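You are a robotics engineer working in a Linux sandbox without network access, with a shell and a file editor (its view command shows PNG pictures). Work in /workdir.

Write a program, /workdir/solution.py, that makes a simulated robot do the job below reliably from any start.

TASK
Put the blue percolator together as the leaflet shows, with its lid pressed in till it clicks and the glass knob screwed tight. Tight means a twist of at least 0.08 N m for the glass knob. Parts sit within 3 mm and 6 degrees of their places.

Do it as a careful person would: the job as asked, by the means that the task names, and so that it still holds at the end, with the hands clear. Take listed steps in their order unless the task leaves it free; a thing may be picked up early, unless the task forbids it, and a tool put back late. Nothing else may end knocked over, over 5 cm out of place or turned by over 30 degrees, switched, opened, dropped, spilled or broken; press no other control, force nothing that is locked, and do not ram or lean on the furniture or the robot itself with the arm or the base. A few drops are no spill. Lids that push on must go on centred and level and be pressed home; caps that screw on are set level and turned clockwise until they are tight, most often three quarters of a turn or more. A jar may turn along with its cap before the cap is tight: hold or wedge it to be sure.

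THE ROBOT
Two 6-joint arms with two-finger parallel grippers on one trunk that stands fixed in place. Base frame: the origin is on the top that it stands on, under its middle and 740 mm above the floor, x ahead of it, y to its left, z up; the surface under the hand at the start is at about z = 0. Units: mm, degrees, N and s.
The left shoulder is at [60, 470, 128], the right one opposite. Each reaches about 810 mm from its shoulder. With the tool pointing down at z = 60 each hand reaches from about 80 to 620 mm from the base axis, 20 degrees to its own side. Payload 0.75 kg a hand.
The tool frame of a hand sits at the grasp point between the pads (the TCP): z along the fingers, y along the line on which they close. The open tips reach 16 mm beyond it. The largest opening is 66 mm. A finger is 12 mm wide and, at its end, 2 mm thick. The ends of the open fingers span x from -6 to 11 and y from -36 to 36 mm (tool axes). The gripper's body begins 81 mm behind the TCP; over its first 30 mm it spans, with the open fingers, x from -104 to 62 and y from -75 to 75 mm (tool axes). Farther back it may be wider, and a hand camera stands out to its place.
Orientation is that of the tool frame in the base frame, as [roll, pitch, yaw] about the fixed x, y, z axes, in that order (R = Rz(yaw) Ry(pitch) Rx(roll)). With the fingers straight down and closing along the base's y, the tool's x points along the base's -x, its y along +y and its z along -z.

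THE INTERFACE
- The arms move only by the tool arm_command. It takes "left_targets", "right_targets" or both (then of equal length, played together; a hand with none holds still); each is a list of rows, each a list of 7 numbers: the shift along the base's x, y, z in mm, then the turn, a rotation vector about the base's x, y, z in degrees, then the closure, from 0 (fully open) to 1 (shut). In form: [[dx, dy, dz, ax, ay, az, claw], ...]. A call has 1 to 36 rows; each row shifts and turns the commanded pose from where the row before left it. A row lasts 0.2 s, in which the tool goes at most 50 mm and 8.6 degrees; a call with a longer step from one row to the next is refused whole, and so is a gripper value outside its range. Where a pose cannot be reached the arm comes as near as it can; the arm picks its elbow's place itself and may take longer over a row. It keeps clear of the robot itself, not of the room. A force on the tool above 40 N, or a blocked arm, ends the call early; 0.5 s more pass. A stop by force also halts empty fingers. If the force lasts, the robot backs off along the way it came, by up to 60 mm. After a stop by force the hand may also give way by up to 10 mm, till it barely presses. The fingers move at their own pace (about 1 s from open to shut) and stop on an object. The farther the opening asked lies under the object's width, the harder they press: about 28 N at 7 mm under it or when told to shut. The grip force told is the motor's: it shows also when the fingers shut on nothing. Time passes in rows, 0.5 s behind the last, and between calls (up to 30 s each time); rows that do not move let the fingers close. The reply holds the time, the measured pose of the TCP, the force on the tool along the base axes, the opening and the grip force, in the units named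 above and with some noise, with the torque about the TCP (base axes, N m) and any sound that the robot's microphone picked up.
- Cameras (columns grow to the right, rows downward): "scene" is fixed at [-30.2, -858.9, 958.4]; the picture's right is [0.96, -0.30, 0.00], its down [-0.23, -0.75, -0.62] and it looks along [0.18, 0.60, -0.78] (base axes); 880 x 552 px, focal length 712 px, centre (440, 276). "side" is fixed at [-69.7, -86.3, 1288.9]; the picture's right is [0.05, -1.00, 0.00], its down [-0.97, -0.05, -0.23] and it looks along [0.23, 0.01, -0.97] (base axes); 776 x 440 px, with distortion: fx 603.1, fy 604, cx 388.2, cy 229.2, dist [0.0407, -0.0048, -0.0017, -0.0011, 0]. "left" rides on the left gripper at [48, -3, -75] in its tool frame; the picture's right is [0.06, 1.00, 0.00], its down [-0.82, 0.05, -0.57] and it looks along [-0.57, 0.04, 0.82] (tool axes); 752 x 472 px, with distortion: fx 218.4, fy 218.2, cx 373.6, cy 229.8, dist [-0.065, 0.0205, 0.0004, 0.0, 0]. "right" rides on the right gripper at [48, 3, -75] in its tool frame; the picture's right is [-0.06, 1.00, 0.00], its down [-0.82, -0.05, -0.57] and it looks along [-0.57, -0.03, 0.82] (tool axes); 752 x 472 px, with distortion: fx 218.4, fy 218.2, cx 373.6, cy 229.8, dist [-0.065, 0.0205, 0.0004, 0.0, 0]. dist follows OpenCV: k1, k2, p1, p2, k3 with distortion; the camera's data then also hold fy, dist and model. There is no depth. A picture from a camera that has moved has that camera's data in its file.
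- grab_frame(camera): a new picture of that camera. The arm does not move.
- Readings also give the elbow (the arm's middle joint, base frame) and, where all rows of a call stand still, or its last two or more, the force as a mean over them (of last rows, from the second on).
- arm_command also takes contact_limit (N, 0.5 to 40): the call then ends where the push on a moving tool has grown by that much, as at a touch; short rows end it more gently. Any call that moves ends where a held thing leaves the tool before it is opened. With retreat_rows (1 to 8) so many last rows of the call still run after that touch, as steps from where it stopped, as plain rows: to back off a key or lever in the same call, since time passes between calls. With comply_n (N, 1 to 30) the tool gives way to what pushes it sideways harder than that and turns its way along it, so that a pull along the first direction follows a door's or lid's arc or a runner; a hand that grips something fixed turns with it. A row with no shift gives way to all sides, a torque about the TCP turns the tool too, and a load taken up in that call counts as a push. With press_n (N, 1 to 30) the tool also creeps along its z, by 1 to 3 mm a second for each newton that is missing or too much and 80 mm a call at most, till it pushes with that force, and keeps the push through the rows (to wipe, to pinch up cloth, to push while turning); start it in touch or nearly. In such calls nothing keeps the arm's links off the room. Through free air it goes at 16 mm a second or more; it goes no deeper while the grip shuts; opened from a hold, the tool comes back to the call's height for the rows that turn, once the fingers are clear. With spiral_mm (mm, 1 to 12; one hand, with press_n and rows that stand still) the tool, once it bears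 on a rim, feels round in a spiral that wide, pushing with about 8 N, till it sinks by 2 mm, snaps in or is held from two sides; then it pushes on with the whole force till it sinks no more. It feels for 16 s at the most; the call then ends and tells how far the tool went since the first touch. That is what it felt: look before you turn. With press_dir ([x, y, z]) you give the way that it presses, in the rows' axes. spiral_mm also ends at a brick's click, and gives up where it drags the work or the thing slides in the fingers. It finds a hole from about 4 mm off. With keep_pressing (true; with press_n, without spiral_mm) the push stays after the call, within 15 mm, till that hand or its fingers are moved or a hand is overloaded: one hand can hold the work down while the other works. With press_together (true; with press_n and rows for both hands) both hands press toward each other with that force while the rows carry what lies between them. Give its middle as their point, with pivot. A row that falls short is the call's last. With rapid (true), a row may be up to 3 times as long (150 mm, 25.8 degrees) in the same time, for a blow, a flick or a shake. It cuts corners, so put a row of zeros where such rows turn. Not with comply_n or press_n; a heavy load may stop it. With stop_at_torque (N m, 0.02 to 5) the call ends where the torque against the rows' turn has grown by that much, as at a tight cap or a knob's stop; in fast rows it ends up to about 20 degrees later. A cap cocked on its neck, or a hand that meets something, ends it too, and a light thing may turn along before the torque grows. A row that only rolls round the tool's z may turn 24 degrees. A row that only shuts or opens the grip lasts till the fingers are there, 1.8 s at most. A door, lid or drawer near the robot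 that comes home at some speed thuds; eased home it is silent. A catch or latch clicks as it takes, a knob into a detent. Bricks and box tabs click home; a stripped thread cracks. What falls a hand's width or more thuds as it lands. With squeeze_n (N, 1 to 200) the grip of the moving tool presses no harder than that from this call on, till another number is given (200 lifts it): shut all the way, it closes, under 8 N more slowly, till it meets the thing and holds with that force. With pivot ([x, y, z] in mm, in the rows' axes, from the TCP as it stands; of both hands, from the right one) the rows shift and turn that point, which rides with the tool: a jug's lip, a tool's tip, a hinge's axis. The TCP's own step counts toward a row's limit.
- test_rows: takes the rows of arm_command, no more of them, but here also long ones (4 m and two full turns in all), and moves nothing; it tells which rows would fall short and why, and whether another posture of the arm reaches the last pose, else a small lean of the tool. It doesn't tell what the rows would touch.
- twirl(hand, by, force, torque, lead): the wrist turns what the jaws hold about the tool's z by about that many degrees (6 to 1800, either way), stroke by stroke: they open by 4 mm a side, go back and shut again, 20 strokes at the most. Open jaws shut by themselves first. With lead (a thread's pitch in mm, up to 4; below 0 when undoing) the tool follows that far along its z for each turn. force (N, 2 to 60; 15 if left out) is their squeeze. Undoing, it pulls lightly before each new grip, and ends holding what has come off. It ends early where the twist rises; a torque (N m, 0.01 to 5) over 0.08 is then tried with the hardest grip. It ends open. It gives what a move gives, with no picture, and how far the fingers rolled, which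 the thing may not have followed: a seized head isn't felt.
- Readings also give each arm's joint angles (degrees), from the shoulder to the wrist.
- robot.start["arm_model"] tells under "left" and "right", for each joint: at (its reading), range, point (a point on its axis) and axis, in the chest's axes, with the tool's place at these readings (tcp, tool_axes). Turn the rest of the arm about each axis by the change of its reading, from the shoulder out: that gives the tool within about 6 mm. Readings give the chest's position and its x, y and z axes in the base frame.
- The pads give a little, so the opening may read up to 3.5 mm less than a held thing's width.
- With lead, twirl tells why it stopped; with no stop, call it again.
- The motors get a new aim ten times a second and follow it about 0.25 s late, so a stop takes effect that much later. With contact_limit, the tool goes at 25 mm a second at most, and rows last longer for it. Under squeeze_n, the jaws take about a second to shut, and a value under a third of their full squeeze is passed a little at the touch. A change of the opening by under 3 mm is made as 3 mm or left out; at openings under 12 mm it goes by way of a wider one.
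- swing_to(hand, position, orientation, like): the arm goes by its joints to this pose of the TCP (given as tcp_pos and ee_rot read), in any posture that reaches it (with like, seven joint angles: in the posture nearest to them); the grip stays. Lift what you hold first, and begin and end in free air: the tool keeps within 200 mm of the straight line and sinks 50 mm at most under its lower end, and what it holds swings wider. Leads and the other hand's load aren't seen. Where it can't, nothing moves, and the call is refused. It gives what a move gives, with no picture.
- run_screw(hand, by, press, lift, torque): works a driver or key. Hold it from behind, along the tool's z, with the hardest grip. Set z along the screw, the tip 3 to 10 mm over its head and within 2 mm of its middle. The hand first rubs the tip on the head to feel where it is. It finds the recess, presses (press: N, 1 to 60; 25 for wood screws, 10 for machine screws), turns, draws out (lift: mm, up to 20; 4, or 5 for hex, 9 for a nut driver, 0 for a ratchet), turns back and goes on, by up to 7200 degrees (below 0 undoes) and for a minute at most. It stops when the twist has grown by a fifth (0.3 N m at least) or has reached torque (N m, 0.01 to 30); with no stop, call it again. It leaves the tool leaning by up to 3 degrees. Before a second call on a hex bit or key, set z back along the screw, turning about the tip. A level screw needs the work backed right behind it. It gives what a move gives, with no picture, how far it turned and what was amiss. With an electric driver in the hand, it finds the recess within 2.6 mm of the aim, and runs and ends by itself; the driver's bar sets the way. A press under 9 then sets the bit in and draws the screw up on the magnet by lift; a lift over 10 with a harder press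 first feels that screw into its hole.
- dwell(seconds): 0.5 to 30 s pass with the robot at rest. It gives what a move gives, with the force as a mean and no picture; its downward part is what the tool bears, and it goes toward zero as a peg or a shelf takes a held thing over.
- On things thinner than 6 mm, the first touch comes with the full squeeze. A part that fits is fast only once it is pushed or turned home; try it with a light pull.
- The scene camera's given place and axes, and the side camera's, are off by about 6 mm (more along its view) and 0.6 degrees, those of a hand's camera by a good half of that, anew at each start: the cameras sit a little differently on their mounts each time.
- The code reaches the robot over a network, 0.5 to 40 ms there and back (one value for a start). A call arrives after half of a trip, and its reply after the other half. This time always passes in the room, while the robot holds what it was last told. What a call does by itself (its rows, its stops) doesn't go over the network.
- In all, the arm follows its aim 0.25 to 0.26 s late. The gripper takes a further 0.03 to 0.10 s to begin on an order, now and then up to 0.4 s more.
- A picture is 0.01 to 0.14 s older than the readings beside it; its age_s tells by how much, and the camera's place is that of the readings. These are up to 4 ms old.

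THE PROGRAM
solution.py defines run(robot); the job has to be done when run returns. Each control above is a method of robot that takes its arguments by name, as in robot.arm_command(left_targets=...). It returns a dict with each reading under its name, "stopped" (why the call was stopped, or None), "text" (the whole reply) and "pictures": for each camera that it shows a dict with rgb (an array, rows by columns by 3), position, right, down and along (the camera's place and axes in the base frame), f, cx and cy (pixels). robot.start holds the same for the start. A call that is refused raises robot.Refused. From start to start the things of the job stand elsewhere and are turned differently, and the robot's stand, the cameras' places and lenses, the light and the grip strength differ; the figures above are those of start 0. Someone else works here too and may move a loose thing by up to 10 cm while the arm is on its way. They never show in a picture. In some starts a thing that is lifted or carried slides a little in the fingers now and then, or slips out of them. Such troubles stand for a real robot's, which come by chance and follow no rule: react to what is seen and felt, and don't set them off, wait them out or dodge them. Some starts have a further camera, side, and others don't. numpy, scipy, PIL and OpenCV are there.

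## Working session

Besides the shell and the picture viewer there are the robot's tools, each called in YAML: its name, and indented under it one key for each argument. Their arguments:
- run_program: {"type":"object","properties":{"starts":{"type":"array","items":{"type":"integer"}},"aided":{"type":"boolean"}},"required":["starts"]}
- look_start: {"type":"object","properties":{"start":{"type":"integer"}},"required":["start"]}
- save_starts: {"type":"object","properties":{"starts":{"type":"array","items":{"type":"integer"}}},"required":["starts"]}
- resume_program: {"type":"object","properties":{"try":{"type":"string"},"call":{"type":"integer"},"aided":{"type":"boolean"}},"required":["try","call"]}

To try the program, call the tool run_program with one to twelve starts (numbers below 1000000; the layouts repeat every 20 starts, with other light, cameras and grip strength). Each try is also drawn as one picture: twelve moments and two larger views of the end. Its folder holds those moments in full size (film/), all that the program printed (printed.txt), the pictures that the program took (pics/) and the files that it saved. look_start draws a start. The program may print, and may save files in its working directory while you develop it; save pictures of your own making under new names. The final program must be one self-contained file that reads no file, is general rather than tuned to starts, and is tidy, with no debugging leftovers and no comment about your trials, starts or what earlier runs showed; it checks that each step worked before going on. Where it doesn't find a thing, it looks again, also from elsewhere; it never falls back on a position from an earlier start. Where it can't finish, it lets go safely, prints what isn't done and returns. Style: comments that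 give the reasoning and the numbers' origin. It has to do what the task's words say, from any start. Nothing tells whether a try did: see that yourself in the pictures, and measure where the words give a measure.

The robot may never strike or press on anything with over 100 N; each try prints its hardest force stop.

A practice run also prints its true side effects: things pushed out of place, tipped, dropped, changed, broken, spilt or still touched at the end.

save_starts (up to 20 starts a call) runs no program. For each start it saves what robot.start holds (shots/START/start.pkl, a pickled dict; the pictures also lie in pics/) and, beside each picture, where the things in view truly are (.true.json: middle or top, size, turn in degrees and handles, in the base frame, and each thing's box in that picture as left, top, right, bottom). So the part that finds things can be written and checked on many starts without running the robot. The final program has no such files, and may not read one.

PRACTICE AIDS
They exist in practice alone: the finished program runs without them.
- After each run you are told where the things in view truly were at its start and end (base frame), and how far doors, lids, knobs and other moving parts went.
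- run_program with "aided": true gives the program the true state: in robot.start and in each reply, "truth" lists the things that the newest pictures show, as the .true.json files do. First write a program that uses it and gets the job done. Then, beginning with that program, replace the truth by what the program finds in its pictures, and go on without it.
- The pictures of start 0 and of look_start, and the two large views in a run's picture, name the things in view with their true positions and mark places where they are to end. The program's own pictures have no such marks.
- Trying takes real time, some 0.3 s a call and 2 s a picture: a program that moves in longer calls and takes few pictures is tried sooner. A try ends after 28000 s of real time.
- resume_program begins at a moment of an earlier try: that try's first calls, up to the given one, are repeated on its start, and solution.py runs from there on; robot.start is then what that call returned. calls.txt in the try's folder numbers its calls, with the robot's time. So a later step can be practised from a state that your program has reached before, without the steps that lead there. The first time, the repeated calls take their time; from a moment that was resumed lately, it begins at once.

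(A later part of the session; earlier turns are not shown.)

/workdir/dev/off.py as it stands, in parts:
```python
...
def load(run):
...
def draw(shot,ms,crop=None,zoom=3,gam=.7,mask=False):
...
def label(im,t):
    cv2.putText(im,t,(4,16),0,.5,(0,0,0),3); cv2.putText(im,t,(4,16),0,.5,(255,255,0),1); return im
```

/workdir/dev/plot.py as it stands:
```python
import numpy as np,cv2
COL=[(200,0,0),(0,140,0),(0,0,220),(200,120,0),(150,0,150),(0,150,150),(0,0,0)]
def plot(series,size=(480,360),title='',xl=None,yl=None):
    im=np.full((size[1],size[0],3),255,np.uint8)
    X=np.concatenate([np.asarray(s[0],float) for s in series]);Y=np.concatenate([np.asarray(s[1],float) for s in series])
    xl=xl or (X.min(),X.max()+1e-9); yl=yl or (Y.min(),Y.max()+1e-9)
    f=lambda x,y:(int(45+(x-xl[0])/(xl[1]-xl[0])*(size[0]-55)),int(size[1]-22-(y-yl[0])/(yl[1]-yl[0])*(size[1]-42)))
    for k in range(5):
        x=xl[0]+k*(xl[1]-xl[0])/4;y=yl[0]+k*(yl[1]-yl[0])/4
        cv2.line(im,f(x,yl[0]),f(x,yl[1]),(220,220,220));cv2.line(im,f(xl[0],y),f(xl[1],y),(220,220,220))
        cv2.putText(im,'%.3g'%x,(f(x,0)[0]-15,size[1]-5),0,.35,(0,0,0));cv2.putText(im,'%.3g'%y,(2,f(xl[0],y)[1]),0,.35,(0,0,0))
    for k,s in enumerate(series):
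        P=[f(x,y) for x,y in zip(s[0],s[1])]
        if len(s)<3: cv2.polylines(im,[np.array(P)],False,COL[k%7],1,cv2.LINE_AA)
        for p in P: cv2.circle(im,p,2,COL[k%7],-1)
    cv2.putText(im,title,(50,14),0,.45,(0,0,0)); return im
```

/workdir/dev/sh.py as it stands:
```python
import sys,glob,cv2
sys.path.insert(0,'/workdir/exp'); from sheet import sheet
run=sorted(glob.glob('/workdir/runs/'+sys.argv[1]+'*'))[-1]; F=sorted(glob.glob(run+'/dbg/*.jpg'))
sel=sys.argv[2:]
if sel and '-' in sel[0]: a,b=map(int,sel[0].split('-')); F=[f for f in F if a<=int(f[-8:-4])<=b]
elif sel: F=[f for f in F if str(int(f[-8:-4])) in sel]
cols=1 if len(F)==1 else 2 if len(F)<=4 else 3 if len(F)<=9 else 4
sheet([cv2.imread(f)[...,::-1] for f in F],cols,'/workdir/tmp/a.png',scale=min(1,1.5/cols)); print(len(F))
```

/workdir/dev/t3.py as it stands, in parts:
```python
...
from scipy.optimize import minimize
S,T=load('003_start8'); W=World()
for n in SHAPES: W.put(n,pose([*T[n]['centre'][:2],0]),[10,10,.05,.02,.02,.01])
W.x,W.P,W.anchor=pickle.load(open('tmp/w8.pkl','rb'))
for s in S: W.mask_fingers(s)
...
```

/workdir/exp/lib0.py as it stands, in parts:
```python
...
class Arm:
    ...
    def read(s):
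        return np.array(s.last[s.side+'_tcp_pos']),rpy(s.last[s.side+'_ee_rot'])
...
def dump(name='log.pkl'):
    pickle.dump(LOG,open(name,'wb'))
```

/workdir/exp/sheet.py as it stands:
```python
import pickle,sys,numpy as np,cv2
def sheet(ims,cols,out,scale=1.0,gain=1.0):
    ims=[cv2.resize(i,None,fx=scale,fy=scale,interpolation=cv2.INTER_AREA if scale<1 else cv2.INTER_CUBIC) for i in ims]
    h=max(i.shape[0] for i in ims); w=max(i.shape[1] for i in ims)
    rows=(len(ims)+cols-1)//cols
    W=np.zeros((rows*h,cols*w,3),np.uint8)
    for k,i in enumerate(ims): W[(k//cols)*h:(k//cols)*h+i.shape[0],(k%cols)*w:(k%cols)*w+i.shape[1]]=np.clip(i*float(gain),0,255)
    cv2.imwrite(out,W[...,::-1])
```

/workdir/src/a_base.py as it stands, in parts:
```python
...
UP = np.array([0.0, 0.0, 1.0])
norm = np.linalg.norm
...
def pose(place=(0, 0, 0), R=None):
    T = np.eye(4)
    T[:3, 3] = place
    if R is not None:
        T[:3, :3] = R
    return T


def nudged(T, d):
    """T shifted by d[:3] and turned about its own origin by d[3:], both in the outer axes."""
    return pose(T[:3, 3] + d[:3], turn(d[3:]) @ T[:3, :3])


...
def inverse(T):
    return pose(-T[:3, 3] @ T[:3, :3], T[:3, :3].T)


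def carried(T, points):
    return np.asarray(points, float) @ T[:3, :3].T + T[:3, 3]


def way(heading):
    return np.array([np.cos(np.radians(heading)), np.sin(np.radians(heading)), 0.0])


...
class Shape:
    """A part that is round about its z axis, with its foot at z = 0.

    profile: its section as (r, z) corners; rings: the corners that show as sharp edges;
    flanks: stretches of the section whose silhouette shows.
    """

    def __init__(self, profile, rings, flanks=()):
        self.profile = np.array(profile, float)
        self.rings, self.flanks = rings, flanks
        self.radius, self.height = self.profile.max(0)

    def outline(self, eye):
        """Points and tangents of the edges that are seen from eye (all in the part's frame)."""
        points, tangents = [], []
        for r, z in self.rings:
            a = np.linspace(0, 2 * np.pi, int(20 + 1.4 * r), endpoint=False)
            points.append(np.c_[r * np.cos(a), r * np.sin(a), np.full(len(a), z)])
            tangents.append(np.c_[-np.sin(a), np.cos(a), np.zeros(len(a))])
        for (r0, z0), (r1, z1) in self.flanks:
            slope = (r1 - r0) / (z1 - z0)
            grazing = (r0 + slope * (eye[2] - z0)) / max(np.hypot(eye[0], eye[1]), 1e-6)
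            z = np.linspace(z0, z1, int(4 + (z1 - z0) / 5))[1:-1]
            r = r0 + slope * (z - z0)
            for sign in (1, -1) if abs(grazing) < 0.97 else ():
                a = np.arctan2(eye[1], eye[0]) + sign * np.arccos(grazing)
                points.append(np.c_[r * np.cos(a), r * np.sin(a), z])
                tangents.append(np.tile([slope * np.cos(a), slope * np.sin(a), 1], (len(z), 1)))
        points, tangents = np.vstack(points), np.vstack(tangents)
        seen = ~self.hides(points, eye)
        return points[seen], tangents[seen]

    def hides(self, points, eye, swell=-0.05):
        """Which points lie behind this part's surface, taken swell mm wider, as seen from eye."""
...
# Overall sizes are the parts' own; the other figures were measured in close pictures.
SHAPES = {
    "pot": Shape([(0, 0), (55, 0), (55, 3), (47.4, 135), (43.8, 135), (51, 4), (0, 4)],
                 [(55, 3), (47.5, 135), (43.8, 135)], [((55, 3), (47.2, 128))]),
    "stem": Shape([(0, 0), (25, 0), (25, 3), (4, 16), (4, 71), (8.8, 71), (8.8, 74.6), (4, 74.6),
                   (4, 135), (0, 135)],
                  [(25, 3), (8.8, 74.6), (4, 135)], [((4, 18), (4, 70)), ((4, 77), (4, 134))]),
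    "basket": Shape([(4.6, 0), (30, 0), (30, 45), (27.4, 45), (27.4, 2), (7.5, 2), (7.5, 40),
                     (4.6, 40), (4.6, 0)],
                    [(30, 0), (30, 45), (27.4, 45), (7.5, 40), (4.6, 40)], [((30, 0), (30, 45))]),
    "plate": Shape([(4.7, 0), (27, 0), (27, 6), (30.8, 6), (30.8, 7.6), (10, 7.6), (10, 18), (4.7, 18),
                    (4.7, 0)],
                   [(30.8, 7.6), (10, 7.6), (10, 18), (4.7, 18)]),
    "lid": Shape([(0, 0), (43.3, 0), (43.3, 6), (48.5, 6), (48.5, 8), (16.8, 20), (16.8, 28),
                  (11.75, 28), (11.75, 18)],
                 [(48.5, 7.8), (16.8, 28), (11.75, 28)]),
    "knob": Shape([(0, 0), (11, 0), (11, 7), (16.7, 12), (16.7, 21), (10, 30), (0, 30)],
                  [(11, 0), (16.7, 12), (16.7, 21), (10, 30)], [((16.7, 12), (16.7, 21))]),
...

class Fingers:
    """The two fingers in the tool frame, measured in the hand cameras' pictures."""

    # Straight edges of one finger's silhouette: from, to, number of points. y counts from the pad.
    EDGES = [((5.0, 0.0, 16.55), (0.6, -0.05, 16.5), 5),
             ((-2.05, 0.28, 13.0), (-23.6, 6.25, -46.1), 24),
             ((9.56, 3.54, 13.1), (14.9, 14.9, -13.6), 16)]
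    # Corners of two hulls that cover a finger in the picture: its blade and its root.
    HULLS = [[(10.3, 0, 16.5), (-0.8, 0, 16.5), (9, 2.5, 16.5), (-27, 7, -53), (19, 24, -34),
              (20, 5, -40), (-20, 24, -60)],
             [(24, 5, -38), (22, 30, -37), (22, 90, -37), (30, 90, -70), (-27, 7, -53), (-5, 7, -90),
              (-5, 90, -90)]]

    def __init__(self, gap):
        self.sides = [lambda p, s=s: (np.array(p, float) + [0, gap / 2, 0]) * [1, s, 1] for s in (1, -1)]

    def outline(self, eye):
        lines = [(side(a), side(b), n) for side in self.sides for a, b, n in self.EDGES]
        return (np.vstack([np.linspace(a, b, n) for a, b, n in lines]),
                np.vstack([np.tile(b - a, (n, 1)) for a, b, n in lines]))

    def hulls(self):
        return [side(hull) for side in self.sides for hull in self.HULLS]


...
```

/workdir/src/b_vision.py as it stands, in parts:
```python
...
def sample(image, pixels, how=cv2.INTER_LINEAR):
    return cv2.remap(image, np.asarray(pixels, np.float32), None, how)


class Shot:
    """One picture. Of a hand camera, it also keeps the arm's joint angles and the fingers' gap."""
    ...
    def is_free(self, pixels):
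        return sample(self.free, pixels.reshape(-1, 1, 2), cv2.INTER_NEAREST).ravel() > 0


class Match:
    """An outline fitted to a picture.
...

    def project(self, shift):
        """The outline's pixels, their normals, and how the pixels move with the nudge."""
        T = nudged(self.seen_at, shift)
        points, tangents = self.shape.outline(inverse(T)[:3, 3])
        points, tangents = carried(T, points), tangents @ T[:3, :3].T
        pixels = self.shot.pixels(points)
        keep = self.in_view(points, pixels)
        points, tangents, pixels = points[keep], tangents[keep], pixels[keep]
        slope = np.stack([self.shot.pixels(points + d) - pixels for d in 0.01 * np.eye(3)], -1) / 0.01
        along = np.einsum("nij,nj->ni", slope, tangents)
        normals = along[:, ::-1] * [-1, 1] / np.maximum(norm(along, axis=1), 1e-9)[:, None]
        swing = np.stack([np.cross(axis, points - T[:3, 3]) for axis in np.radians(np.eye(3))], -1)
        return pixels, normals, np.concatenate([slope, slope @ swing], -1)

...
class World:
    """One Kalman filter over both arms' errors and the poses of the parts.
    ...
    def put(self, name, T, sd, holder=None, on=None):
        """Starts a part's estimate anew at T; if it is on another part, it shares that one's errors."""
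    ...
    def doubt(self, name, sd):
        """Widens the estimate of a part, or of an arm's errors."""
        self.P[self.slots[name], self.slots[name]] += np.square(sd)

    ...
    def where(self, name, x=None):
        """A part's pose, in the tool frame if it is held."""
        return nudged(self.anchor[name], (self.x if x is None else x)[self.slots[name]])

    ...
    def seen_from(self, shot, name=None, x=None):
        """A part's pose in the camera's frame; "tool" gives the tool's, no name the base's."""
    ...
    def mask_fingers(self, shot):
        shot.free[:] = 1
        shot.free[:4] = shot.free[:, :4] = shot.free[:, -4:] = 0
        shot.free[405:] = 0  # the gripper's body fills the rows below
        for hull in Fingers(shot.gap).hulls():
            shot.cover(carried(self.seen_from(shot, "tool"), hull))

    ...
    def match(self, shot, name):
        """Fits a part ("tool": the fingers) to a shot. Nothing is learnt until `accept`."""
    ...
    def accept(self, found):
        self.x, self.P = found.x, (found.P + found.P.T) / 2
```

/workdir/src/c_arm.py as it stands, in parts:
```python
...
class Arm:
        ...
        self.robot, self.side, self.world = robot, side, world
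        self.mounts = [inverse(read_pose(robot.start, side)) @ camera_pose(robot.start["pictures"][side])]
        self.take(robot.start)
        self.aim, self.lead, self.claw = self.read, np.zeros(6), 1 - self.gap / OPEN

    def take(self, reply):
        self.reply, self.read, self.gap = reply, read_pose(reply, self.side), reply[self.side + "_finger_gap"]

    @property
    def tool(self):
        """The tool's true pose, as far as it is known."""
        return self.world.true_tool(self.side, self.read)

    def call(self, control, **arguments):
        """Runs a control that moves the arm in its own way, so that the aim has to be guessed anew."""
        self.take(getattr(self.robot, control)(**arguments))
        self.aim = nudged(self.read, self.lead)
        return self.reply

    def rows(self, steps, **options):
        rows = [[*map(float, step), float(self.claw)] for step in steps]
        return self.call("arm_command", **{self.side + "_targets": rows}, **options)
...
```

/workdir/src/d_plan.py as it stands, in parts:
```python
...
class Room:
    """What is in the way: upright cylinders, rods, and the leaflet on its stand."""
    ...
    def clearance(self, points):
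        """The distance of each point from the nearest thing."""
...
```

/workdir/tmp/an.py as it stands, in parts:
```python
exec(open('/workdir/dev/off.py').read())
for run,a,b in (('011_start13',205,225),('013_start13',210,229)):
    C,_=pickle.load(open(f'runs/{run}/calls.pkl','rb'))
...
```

```bash
cd /workdir && ls runs/013_start13/pics | head -12 | tr '\n' ' '; ls runs/014_start13/pics | head -8 | tr '\n' ' '; python3 - <<'EOF'
s=open('/workdir/src/a_base.py').read()
s=s.replace('''    flanks: stretches of the section whose silhouette shows.
    """

    def __init__(self, profile, rings, flanks=()):
        self.profile = np.array(profile, float)
        self.rings, self.flanks = rings, flanks
''','''    flanks: stretches of the section whose silhouette shows. Of glass, only the silhouette does.
    """

    def __init__(self, profile, rings, flanks=(), glass=False):
        self.profile = np.array(profile, float)
        self.rings, self.flanks, self.glass = rings, flanks, glass
''')
s=s.replace('''        seen = ~self.hides(points, eye)
''','''        seen = ~self.hides(points, eye)
        if self.glass:
            seen &= ~self.hides(points, 2 * points - eye)
''')
open('/workdir/src/a_base.py','w').write(s)
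EOF
cat >> dev/off.py <<'EOF'
import json
def picture(run,n,cam):
    f=f'/workdir/runs/{run}/pics/%03d_{cam}'%n; p=json.load(open(f+'.json')); p['rgb']=cv2.imread(f+'.png')[...,::-1]; return p
def load2(run,want=lambda n,tag:True,off=1):
    out=[]
    for n,tag,side,mount,gap,before,truth in pickle.load(open(f'/workdir/runs/{run}/calls.pkl','rb'))[1]:
        if not want(n,tag): continue
        k=n+off
        while not os.path.exists(f'/workdir/runs/{run}/pics/%03d_{side}.png'%k): k-=1
        s=Shot(picture(run,k,side),side,mount,gap); W=World(); W.x,W.P,W.anchor,W.holder=before[:4]; W.mask_fingers(s)
        s.n,s.tag,s.W,s.truth=n,tag,W,truth; out.append(s)
    return out
EOF
cat > dev/t4.py <<'EOF'
exec(open('/workdir/dev/off.py').read())
from scipy.optimize import minimize
S,T=load('003_start8'); W=World()
for n in SHAPES: W.put(n,pose([*T[n]['centre'][:2],0]),[10,10,.05,.02,.02,.01])
W.x,W.P,W.anchor=pickle.load(open('tmp/w8.pkl','rb')); W.P*=4; W.doubt('knob',[1,1,0,0,0,0])
for s in S: W.mask_fingers(s); s.W=W
V=[S[i] for i in (21,22,23,24)]+load2('013_start13',lambda n,t:n in(236,246,250,253))+load2('012_start13',lambda n,t:n in(230,238))
def knob(p):
    pr,ph,z0,z1,tr,R=p
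    P=[(pr,0),(pr,ph),(R,z0),(R,z1),(tr,30)]
    return Shape([(0,0)]+P+[(0,30)],[P[0],P[2],P[3],P[4]],list(zip(P,P[1:])),glass=True)
def f(p):
    SHAPES['knob']=knob(p); return -np.mean([s.W.match(s,'knob').share for s in V])
p=np.array([11,6,11,21,10,16.6]); best=f(p); print(best)
for rep in range(2):
  for i,d in enumerate([.7,1.5,1,1,.8,.2]):
    for sg in (1,-1):
        while True:
            q=p.copy(); q[i]+=sg*d/(1+rep); v=f(q)
            if v<best-1e-3: p,best=q,v
            else: break
  print(p,best)
f(p); sheet([label(draw(s,[m:=s.W.match(s,'knob')]),'%.2f s%.0f'%(m.share,m.surprise))[::-1,::-1] for s in V],5,'tmp/a.png',scale=.75)
EOF
time python3 dev/t4.py
```

```text
000_left.json 000_left.png 000_right.json 000_right.png 000_scene.json 000_scene.png 000_side.json 000_side.png 006_right.json 006_right.png 009_right.json 009_right.png 257_right.json 257_right.png 259_left.json 259_left.png 260_right.json 260_right.png 265_right.json 265_right.png -0.2854290445710467
[ 9.6  6.  11.  21.  10.  16.4] -0.2983144295318747
[ 9.6  6.  10.  21.  10.4 16.4] -0.303551279533327
real	0m9.782s
user	0m9.384s
sys	0m0.454s
```

View /workdir/tmp/a.png

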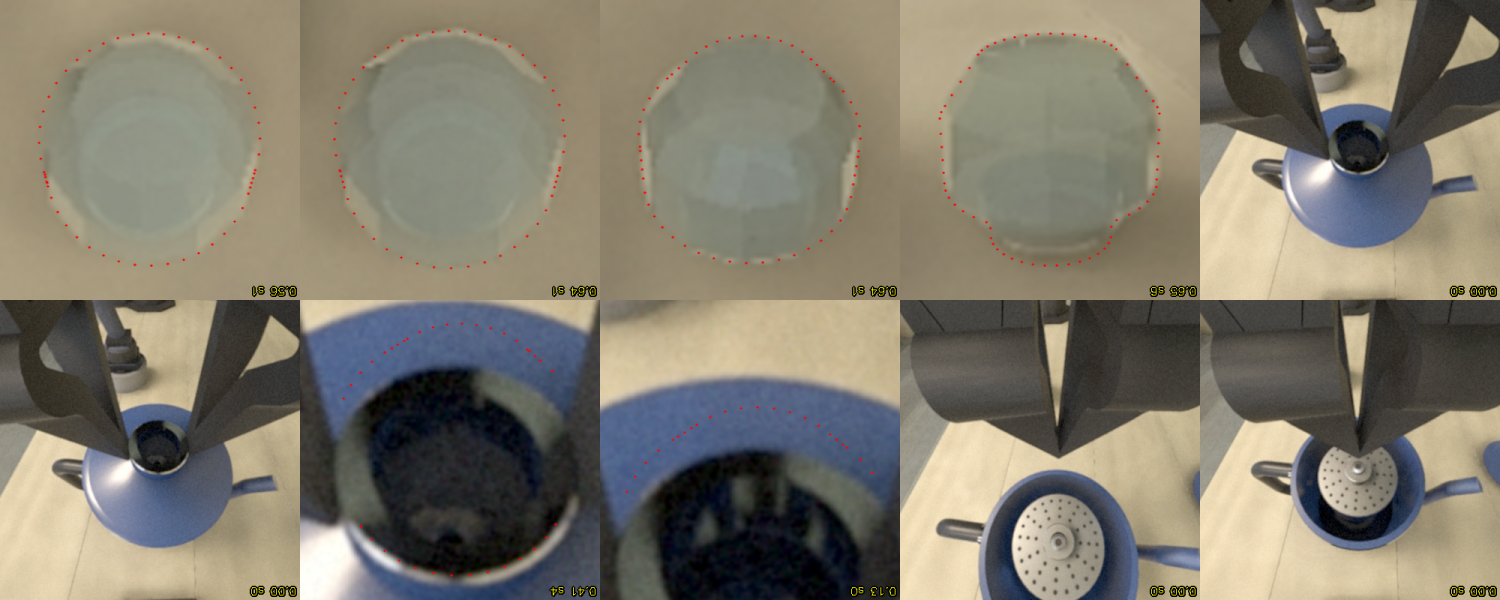

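```bash
cd /workdir && python3 - <<'EOF'
s=open('/workdir/dev/off.py').read()
s=s[:s.index('def load2')]+'''def load2(run,want=lambda n,tag:True):
    out=[]; calls,shots=pickle.load(open(f'/workdir/runs/{run}/calls.pkl','rb'))[:2]
    files=sorted(k for k in (int(os.path.basename(f).split('_')[0]) for f in glob.glob(f'/workdir/runs/{run}/pics/*.png')) if k)
    grabs=[c[0] for c in calls if c[1]=='grab_frame']; file=dict(zip(grabs[::-1],files[::-1]))
    for n,tag,side,mount,gap,before,truth in shots:
        if not want(n,tag): continue
        k=max(c[0] for c in calls if c[1]=='grab_frame' and c[0]<=n and c[2]['camera']==side)
        s=Shot(picture(run,file[k],side),side,mount,gap); W=World(); W.x,W.P,W.anchor,W.holder=before[:4]; W.mask_fingers(s)
        s.n,s.tag,s.W,s.truth,s.run=n,tag,W,truth,run; out.append(s)
    return out
'''
open('/workdir/dev/off.py','w').write(s)
EOF
sed -i 's/label(draw(s,\[m:=s.W.match(s,.knob.)\]),\(.*\))\[::-1,::-1\] for/label(draw(s,[m:=s.W.match(s,"knob")])[::-1,::-1].copy(),\1) for/' dev/t4.py; python3 dev/t4.py
```

```text
-0.510200164788843
[ 9.6  6.  11.  20.  10.  16.6] -0.5234197916638839
[ 9.6  6.  10.  20.  10.  16.5] -0.5416441062534263
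```

View /workdir/tmp/a.png

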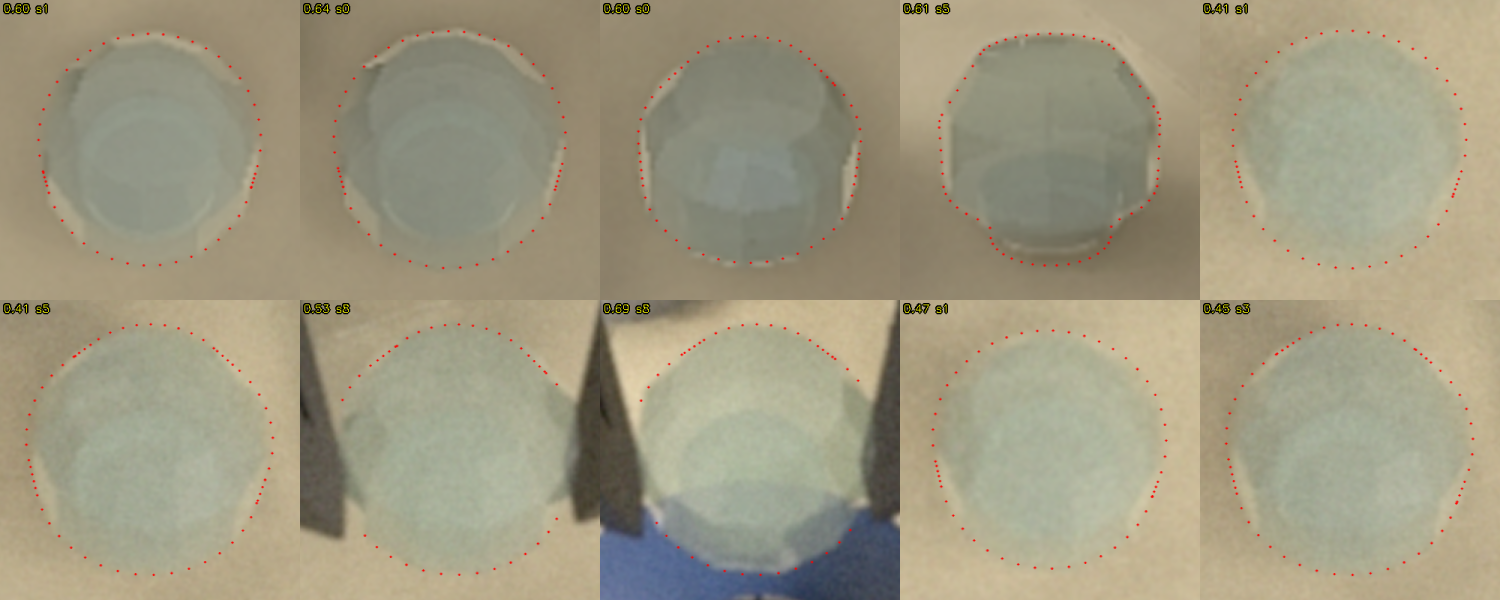

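```bash
cd /workdir && python3 - <<'EOF'
s=open('/workdir/src/a_base.py').read()
a=s.index('    "knob": Shape('); b=s.index('}\n\n\nclass Fingers')
s=s[:a]+'''    "knob": Shape([(0, 0), (10.5, 0), (10.5, 7), (16.5, 10), (16.5, 20), (10, 30), (0, 30)],
                  [(10.5, 0), (16.5, 10), (16.5, 20), (10, 30)],
                  [((16.5, 10), (16.5, 20)), ((16.5, 20), (10, 30))], glass=True),
'''+s[b:]
open('/workdir/src/a_base.py','w').write(s)
EOF
cat > dev/t5.py <<'EOF'
exec(open('/workdir/dev/off.py').read())
S,T=load('003_start8'); W=World()
for n in SHAPES: W.put(n,pose([*T[n]['centre'][:2],0]),[10,10,.05,.02,.02,.01])
W.x,W.P,W.anchor=pickle.load(open('tmp/w8.pkl','rb')); W.P*=4
for s in S: W.mask_fingers(s); s.W=W
R={s.n:s for s in load2('013_start13')}; print([(n,s.tag) for n,s in R.items()])
ns=sorted(R); L=[R[n] for n in ns]
def basket(p):
    R,Ri,Rb,tr,tz,br,zi=p
    return Shape([(br,0),(Rb,0),(R,45),(Ri,45),(Ri-(R-Rb),2),(tr,2),(tr,tz),(br,tz),(br,0)],[(Rb,0),(R,45-zi),(Ri,45),(tr,tz),(br,tz)],[((Rb,0),(R,45))])
def plate(p):
    R,z,hr,br,zh=p
    return Shape([(br,0),(27,0),(27,z-2),(R,z-2),(R,z),(hr,z),(hr,zh),(br,zh),(br,0)],[(R,z),(hr,zh),(br,zh),(hr,z)])
def stem(p):
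    fr,fz,r,cr,cz,tz,tr=p
    return Shape([(0,0),(fr,0),(fr,fz),(r,16),(r,cz-3),(cr,cz-3),(cr,cz),(r,cz),(r,tz),(tr,135),(0,135)],[(fr,fz),(cr,cz),(tr,135)],[((r,18),(r,cz-4)),((r,cz+4),(r,tz))])
def lid(p):
    R,z,sr,br,sz=p
    return Shape([(0,0),(43.3,0),(43.3,6),(R,6),(R,z),(sr,20),(sr,sz),(br,sz),(br,18)],[(R,z),(sr,sz),(br,sz)])
def pot(p):
    R,Ri,b,bz=p
    return Shape([(0,0),(b,0),(b,bz),(R-.1,135),(Ri,135),(51,4),(0,4)],[(b,bz),(R,135),(Ri,135)],[((b,bz),(R-.3,128))])
jobs={'basket':(basket,[30,27.4,30,7.5,40,4.6,0],[.2,.2,.4,.2,.5,.2,.5],[S[i] for i in(2,3,4,5)]+L[9:14]+[L[16],L[21]]),
'plate':(plate,[30.8,7.6,10,4.7,18],[.2,.4,.2,.2,.4],[S[i] for i in(7,8,9,10)]+L[17:23]+[L[24]]),
'stem':(stem,[25,3,4,8.8,74.6,131,2.2],[.3,.7,.15,.3,1,1,.3],[S[i] for i in(11,12,13,14)]+L[0:7]+[L[8],L[13]]),
'lid':(lid,[48.5,7.8,16.8,11.75,28],[.2,.5,.2,.2,.4],[S[i] for i in(16,17,18,19)]+L[25:31]+[L[32]]),
'pot':(pot,[47.5,43.8,55,3],[.2,.2,.3,1],[S[i] for i in(26,27,28,29,30)]+[L[i] for i in (4,6,8,13,16,21,24)])}
out=[]
for n in sys.argv[1:]:
    mk,p,D,V=jobs[n]; p=np.array(p,float)
    def f(p):
        SHAPES[n]=mk(p); return -np.mean([s.W.match(s,n).share for s in V])
    best=f(p); print(n,best)
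    for rep in range(2):
        for i,d in enumerate(D):
            for sg in (1,-1):
                while True:
                    q=p.copy(); q[i]+=sg*d; v=f(q)
                    if v<best-2e-3: p,best=q,v
                    else: break
        print(p,best)
    f(p); out+=[label(draw(s,[m:=s.W.match(s,n)])[::-1,::-1].copy(),'%.2f s%.0f'%(m.share,m.surprise)) for s in V[-9:]]
    sheet(out,5,'tmp/%s.png'%sys.argv[1],scale=.75)
EOF
(python3 dev/t5.py basket plate > tmp/o1 &  python3 dev/t5.py stem lid pot > tmp/o2; wait); cat tmp/o1; tail -n +2 tmp/o2
```

```text
[(5, 'hover'), (9, 'near'), (22, 'at'), (26, 'lifted'), (29, 'peek'), (32, 'over'), (44, 'deep'), (52, 'down'), (56, 'after'), (60, 'hover'), (64, 'near'), (73, 'at'), (77, 'lifted'), (80, 'peek'), (83, 'over'), (115, 'down'), (119, 'after'), (123, 'hover'), (127, 'near'), (141, 'at'), (145, 'lifted'), (148, 'peek'), (151, 'over'), (174, 'down'), (178, 'after'), (182, 'hover'), (186, 'near'), (192, 'at'), (196, 'lifted'), (199, 'peek'), (202, 'over'), (224, 'down'), (228, 'after'), (232, 'hover'), (236, 'near'), (246, 'at'), (250, 'lifted'), (253, 'peek'), (256, 'over'), (283, 'down'), (323, 'end')]
basket -0.6294156983019573
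[30.  27.4 30.   7.5 40.   4.8  1. ] -0.6510234887877423
[30.2 27.4 30.   7.5 40.   4.8  1. ] -0.6583916214931397
plate -0.5385480727007789
[30.8  7.6  9.8  4.7 18.4] -0.5486737038415621
[30.8  7.6  9.8  4.7 18.4] -0.5486737038415621
stem -0.49093964929074896
[ 25.3   4.4   4.3   9.1  72.6 131.    2.2] -0.5696291506132268
[ 25.3   3.7   4.3   9.1  72.6 131.    2.2] -0.5750550098918707
lid -0.6758148725940301
[48.3   7.8  17.   11.75 28.  ] -0.6884809068713857
[48.3   7.8  17.   11.75 28.  ] -0.6884809068713857
pot -0.7929760243108054
[47.7 43.8 55.   4. ] -0.802148338655695
[47.7 43.8 55.   4. ] -0.802148338655695
```

View /workdir/tmp/basket.png

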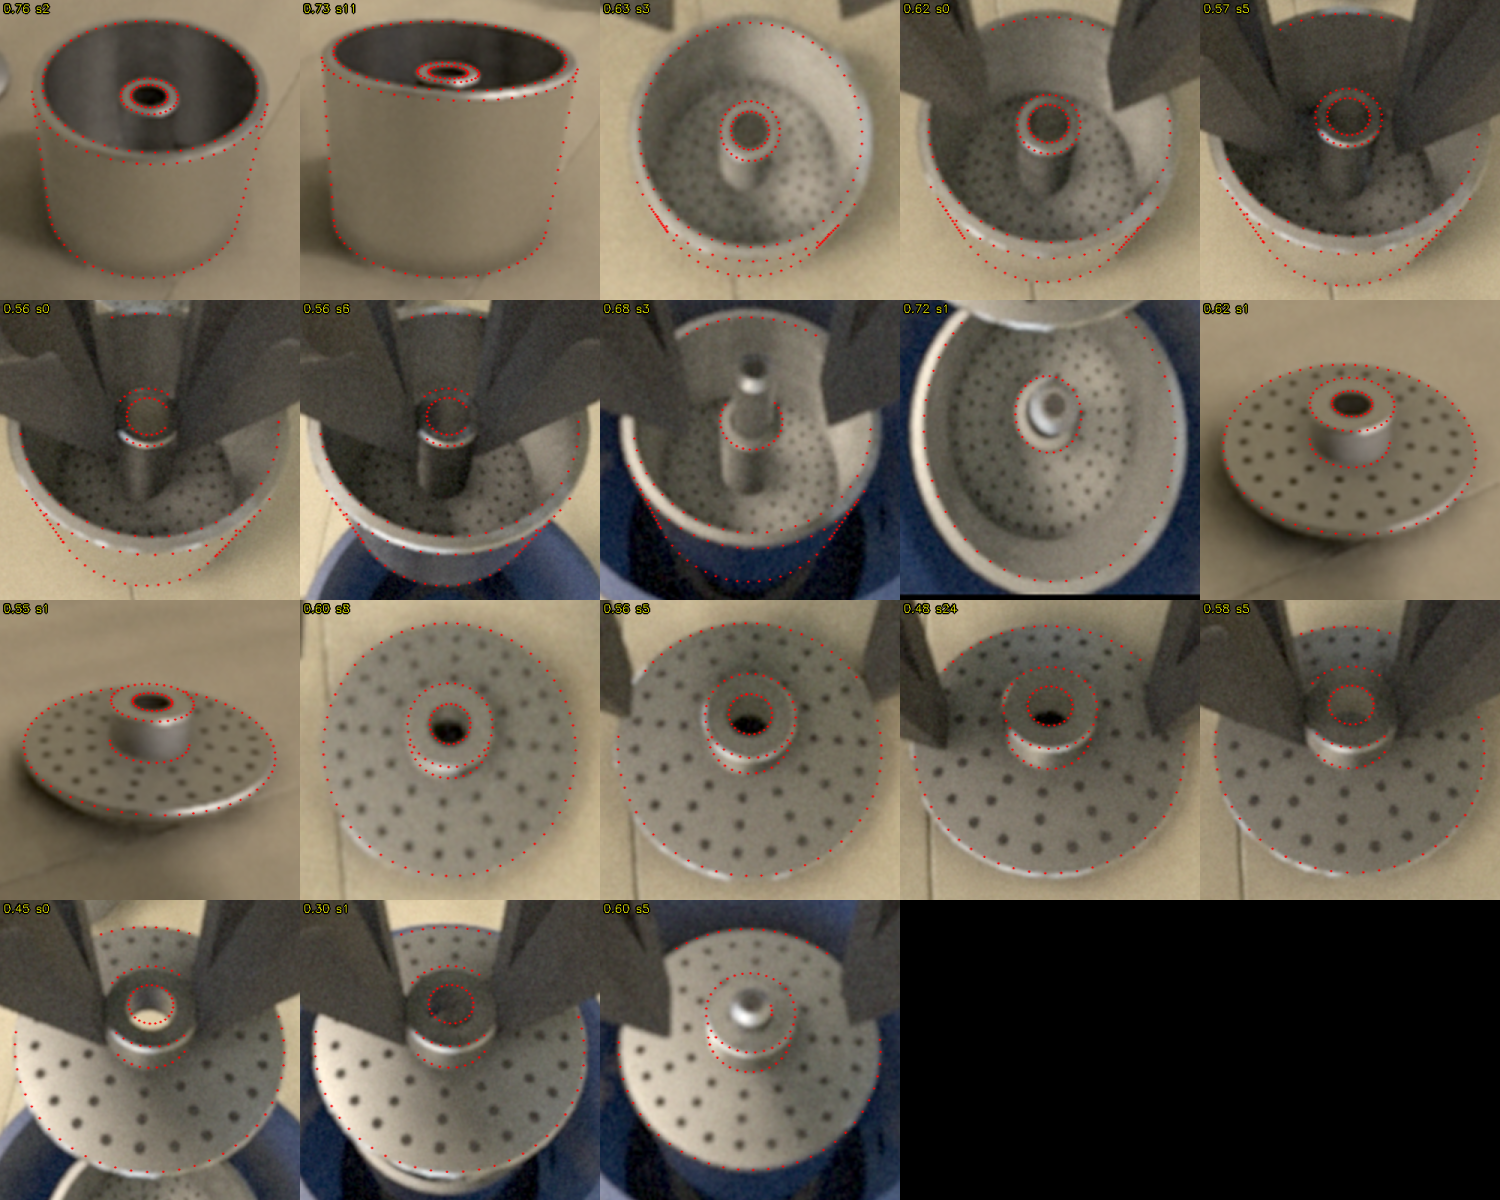

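```bash
cd /workdir && python3 - <<'EOF'
s=open('/workdir/src/a_base.py').read()
a=s.index('SHAPES = {'); b=s.index('    "knob": Shape(')
s=s[:a]+'''SHAPES = {
    "pot": Shape([(0, 0), (55, 0), (55, 4), (47.5, 135), (43.8, 135), (51, 4), (0, 4)],
                 [(55, 4), (47.6, 135), (43.8, 135)], [((55, 4), (47.5, 128))]),
    "stem": Shape([(0, 0), (25.2, 0), (25.2, 3.6), (4.2, 16), (4.2, 69), (9, 69), (9, 72.2), (4.2, 72.2),
                   (4.2, 131), (2.2, 135), (0, 135)],
                  [(25.2, 3.6), (9, 72.2), (4.2, 131), (2.2, 135)], [((4.2, 18), (4.2, 68)), ((4.2, 76), (4.2, 131))]),
    "basket": Shape([(4.8, 0), (30, 0), (30, 44.6), (29, 45), (27.4, 45), (27.4, 2), (7.5, 2), (7.5, 40),
                     (4.8, 40), (4.8, 0)],
                    [(30, 0), (30, 44.6), (27.4, 45), (7.5, 40), (4.8, 40)], [((30, 0), (30, 44))]),
    "plate": Shape([(4.7, 0), (27, 0), (27, 5.5), (30.9, 5.5), (30.9, 7.4), (9.9, 7.8), (9.9, 18.2),
                    (4.7, 18.2), (4.7, 0)],
                   [(30.9, 7.4), (9.9, 7.8), (9.9, 18.2), (4.7, 18.2)]),
    "lid": Shape([(0, 0), (43.3, 0), (43.3, 6), (48.4, 6), (48.4, 7.8), (16.9, 20), (16.9, 28),
                  (11.75, 28), (11.75, 18)],
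                 [(48.4, 7.8), (16.9, 28), (11.75, 28)]),
'''+s[b:]
open('/workdir/src/a_base.py','w').write(s)
EOF
cat > tmp/an.py <<'EOF'
exec(open('/workdir/dev/off.py').read())
ims=[]
for k in range(10):
    S,T=load('007_start%d'%k); ims+=[label(S[i].rgb[:410][::-1,::-1].copy(),'%d/%d'%(k,i)) for i in ((1,6) if k%2 else (3,4))]
sheet(ims,4,'tmp/a.png',scale=.53)
EOF
python3 tmp/an.py
```

```text
(no output)
```

View /workdir/tmp/a.png

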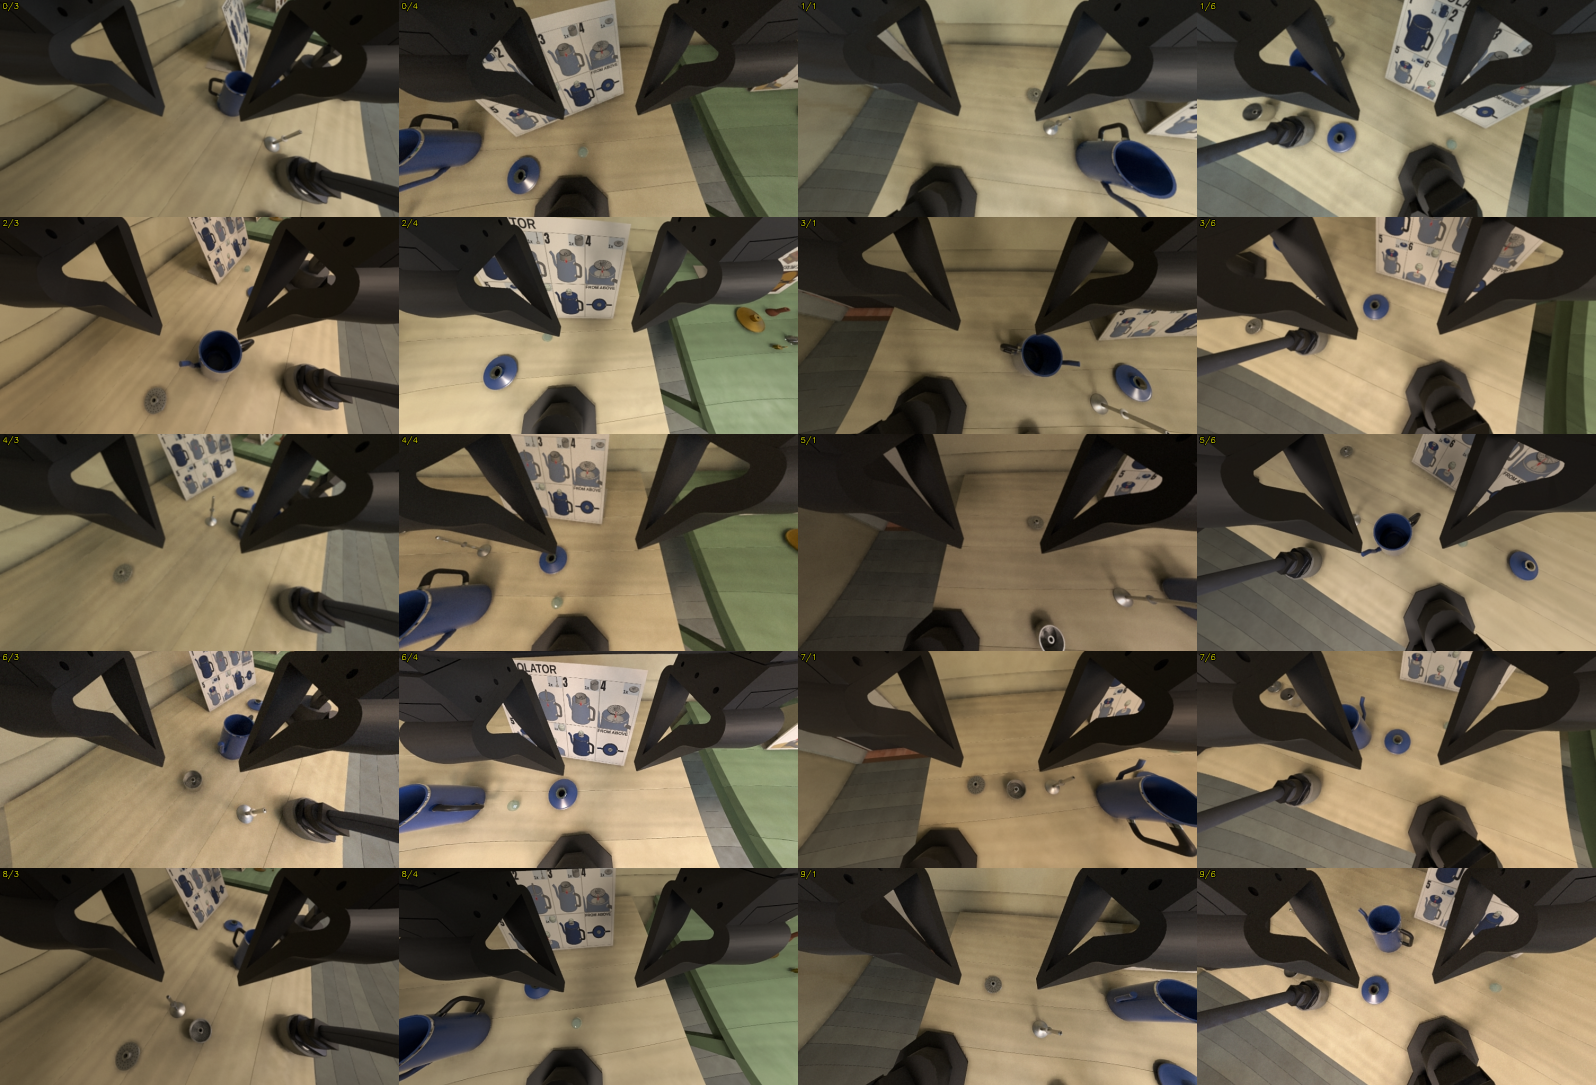

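```bash
cd /workdir && cat > src/e_find.py <<'EOF'
# ---------------------------------------------------------------- finding the things

# Seen from above, each part is a disc that is less yellow than the wooden top: its radius and height.
DISCS = {"pot": (44, 135), "stem": (21, 6), "basket": (27, 44), "plate": (27, 8), "lid": (44, 11),
         "knob": (12, 15)}
BLUE = ("pot", "lid")


def blueness(shot):
    """log(blue / red) at each pixel, which shading leaves as it is; 0 is the picture's usual value."""
    rgb = cv2.GaussianBlur(shot.rgb.astype(np.float32), (0, 0), 1.0) + 6
    blue = np.log(rgb[..., 2] / rgb[..., 0])
    return blue - np.median(blue[shot.free > 0])


def read_off(shot, image, points):
    """The image at these points (camera frame, rows by columns), nan where they don't show."""
    pixels = shot.pixels(points)
    return np.where(sample(shot.free, pixels, cv2.INTER_NEAREST) > 0, sample(image, pixels), np.nan)


def blobs(world, shot, blue, name, count):
    """The likeliest places of a part, going by the colour of its disc against the ring round it."""
    radius, height = DISCS[name]
    T, cell = world.seen_from(shot), radius / 6
    eye = inverse(T)[:3, 3]
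    if eye[2] < height + 30:
        return []
    # Out to 60 degrees from straight down; beyond that the discs are too flat to tell.
    span = np.arange(-1.7, 1.7, cell / (eye[2] - height)) * (eye[2] - height)
    grid = np.stack(np.broadcast_arrays(eye[0] + span, eye[1] + span[:, None], height), -1)
    values = read_off(shot, blue, carried(T, grid))
    seen = np.isfinite(values).astype(np.float32)
    values = np.nan_to_num(values).astype(np.float32)

    def mean(size):
        share = cv2.blur(seen, (size, size))
        return np.where(share > 0.6, cv2.blur(values, (size, size)) / np.maximum(share, 0.1), np.nan)
    patch = mean(3)
    ring = np.sort([np.roll(patch, np.round(10 * way(a)[:2]).astype(int), (0, 1))
                    for a in range(0, 360, 30)], axis=0)
    # The fifth bluest of 12 patches: the part's own body may cover a few, a larger thing covers more.
    rank = np.maximum(np.isfinite(ring).sum(0) * 2 // 3 - 1, 0)
    score = np.nan_to_num(mean(9) - np.take_along_axis(ring, rank[None], 0)[0])
    peaks = (score == cv2.dilate(score, np.ones((11, 11)))) & (score > (0.3 if name in BLUE else 0.035))
    places, score = grid[peaks] * [1, 1, 0], score[peaks]
    free = Room(world, but=SHAPES).clearance(places + 3 * UP) > 0
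    if name not in BLUE:
        score = np.minimum(score, 0.7 - score)
    return places[free][np.argsort(-score[free])[:count]]


def sightings(world, shot, names):
    """Parts found standing on the table in a shot, as (share, name, place, shot, pose in the camera's frame)."""
    blue, T, found = blueness(shot), world.seen_from(shot), []
    axes = np.kron(np.eye(2), T[:3, :3])
    spread = axes @ np.diag([4.0, 4.0, 6.0, 2.5, 2.5, 0.01]) ** 2 @ axes.T
    for name in names:
        for place in blobs(world, shot, blue, name, 4):
            fit = Match(shot, SHAPES[name], T @ pose(place), np.zeros(6), spread,
                        lambda points, pixels: shot.is_free(pixels))
            if fit.count:
                found.append((fit, name, (inverse(T) @ fit.pose)[:3, 3] * [1, 1, 0]))
    return found


EOF
python3 - <<'EOF'
s=open('/workdir/src/b_vision.py').read()
s=s.replace('''    def project(self, shift):
''','''    @property
    def pose(self):
        return nudged(self.seen_at, self.shift)

    def project(self, shift):
''',1)
open('/workdir/src/b_vision.py','w').write(s)
EOF
cat > dev/t6.py <<'EOF'
exec(open('/workdir/dev/off.py').read())
rows=[]
for k in map(int,sys.argv[1:]):
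    S,T=load('007_start%d'%k); W=World(); t0=time.time()
    for i,s in enumerate(S[:8]):
        m=W.match(s,'tool')
        if m.share>.6 and i%4==0: W.accept(m)
        W.mask_fingers(s); blue=blueness(s)
        F=sightings(W,s,SHAPES)
        for fit,n,p in F:
            d={o:norm(p[:2]-T[o]['centre'][:2]) for o in SHAPES if o in T}; o=min(d,key=d.get)
            Tc=fit.pose; r,z=DISCS[n]
            pts=np.array([[(*(q*r*way(a)[:2]),z) for a in range(0,360,30)] for q in(.55,.8)]); b=np.nanmedian(read_off(s,blue,carried(Tc,pts)))
            rows.append((k,i,n,o if d[o]<45 else '-',fit.share,fit.count,fit.count/len(fit.shape.outline(inverse(Tc)[:3,3])[0]),fit.surprise,b,norm(Tc[:3,3]),d[o],p))
    print(k,'%.1fs'%(time.time()-t0),{n:' '.join('%.2f'%r[4] for r in rows if r[0]==k and r[2]==n==r[3]) for n in SHAPES})
pickle.dump(rows,open('tmp/rows%s.pkl'%sys.argv[1],'wb'))
EOF
(python3 -W ignore dev/t6.py 0 1 2 3 4 > tmp/o1 &  python3 -W ignore dev/t6.py 5 6 7 8 9 > tmp/o2; wait); cat tmp/o1 tmp/o2
cat > tmp/an.py <<'EOF'
exec(open('/workdir/dev/off.py').read()); exec(open('/workdir/dev/plot.py').read())
R=pickle.load(open('tmp/rows0.pkl','rb'))+pickle.load(open('tmp/rows5.pkl','rb')); ims=[]
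for n in SHAPES:
    G=[[r for r in R if r[2]==n and f(r)] for f in (lambda r:r[3]=='-',lambda r:r[3]==n,lambda r:r[3] not in('-',n))]
    ims.append(plot([([r[4] for r in g],[np.nan_to_num(r[8]) for r in g],0) for g in G],size=(500,330),title=n+' share vs blue: red clutter, green true, blue other part',xl=(0,1)))
sheet(ims,3,'tmp/a.png')
EOF
python3 tmp/an.py
```

```text
0 9.5s {'pot': '0.76 0.51 0.77 0.61 0.74', 'stem': '', 'basket': '', 'plate': '0.55', 'lid': '0.69 0.70', 'knob': ''}
1 9.2s {'pot': '0.67 0.47 0.62 0.38', 'stem': '0.58', 'basket': '', 'plate': '', 'lid': '0.60 0.26 0.64 0.82', 'knob': '0.66'}
2 8.8s {'pot': '0.79 0.55 0.73', 'stem': '0.66 0.59', 'basket': '', 'plate': '0.60 0.61', 'lid': '0.67', 'knob': ''}
3 10.0s {'pot': '0.78 0.82 0.78 0.94 0.60', 'stem': '', 'basket': '', 'plate': '', 'lid': '0.49 0.77 0.80 0.75', 'knob': ''}
4 9.2s {'pot': '0.52 0.29 0.69 0.88', 'stem': '0.76 0.71 0.65', 'basket': '0.35 0.41', 'plate': '', 'lid': '0.56 0.78 0.81', 'knob': ''}
5 8.8s {'pot': '0.44 0.81 0.78 0.85 0.85', 'stem': '0.66', 'basket': '0.65 0.46', 'plate': '', 'lid': '0.79 0.82 0.90', 'knob': ''}
6 9.8s {'pot': '0.63 0.47 0.56 0.61 0.82 0.70 0.77', 'stem': '0.65 0.58', 'basket': '', 'plate': '0.66', 'lid': '0.60 0.82 0.80 0.89', 'knob': '0.36 0.31'}
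7 9.3s {'pot': '0.73 0.51 0.61 0.52 0.51 0.85', 'stem': '', 'basket': '0.55', 'plate': '', 'lid': '0.31 0.27 0.80 0.82 0.82 0.75', 'knob': ''}
8 9.5s {'pot': '0.64 0.57 0.85 0.93', 'stem': '0.63 0.73 0.64', 'basket': '0.52 0.51 0.44', 'plate': '', 'lid': '0.74 0.53 0.84 0.90 0.45 0.82', 'knob': ''}
9 10.1s {'pot': '0.61 0.58 0.59 0.73 0.70 0.80', 'stem': '0.66 0.55', 'basket': '0.69', 'plate': '', 'lid': '0.56 0.68 0.79', 'knob': '0.67'}
```

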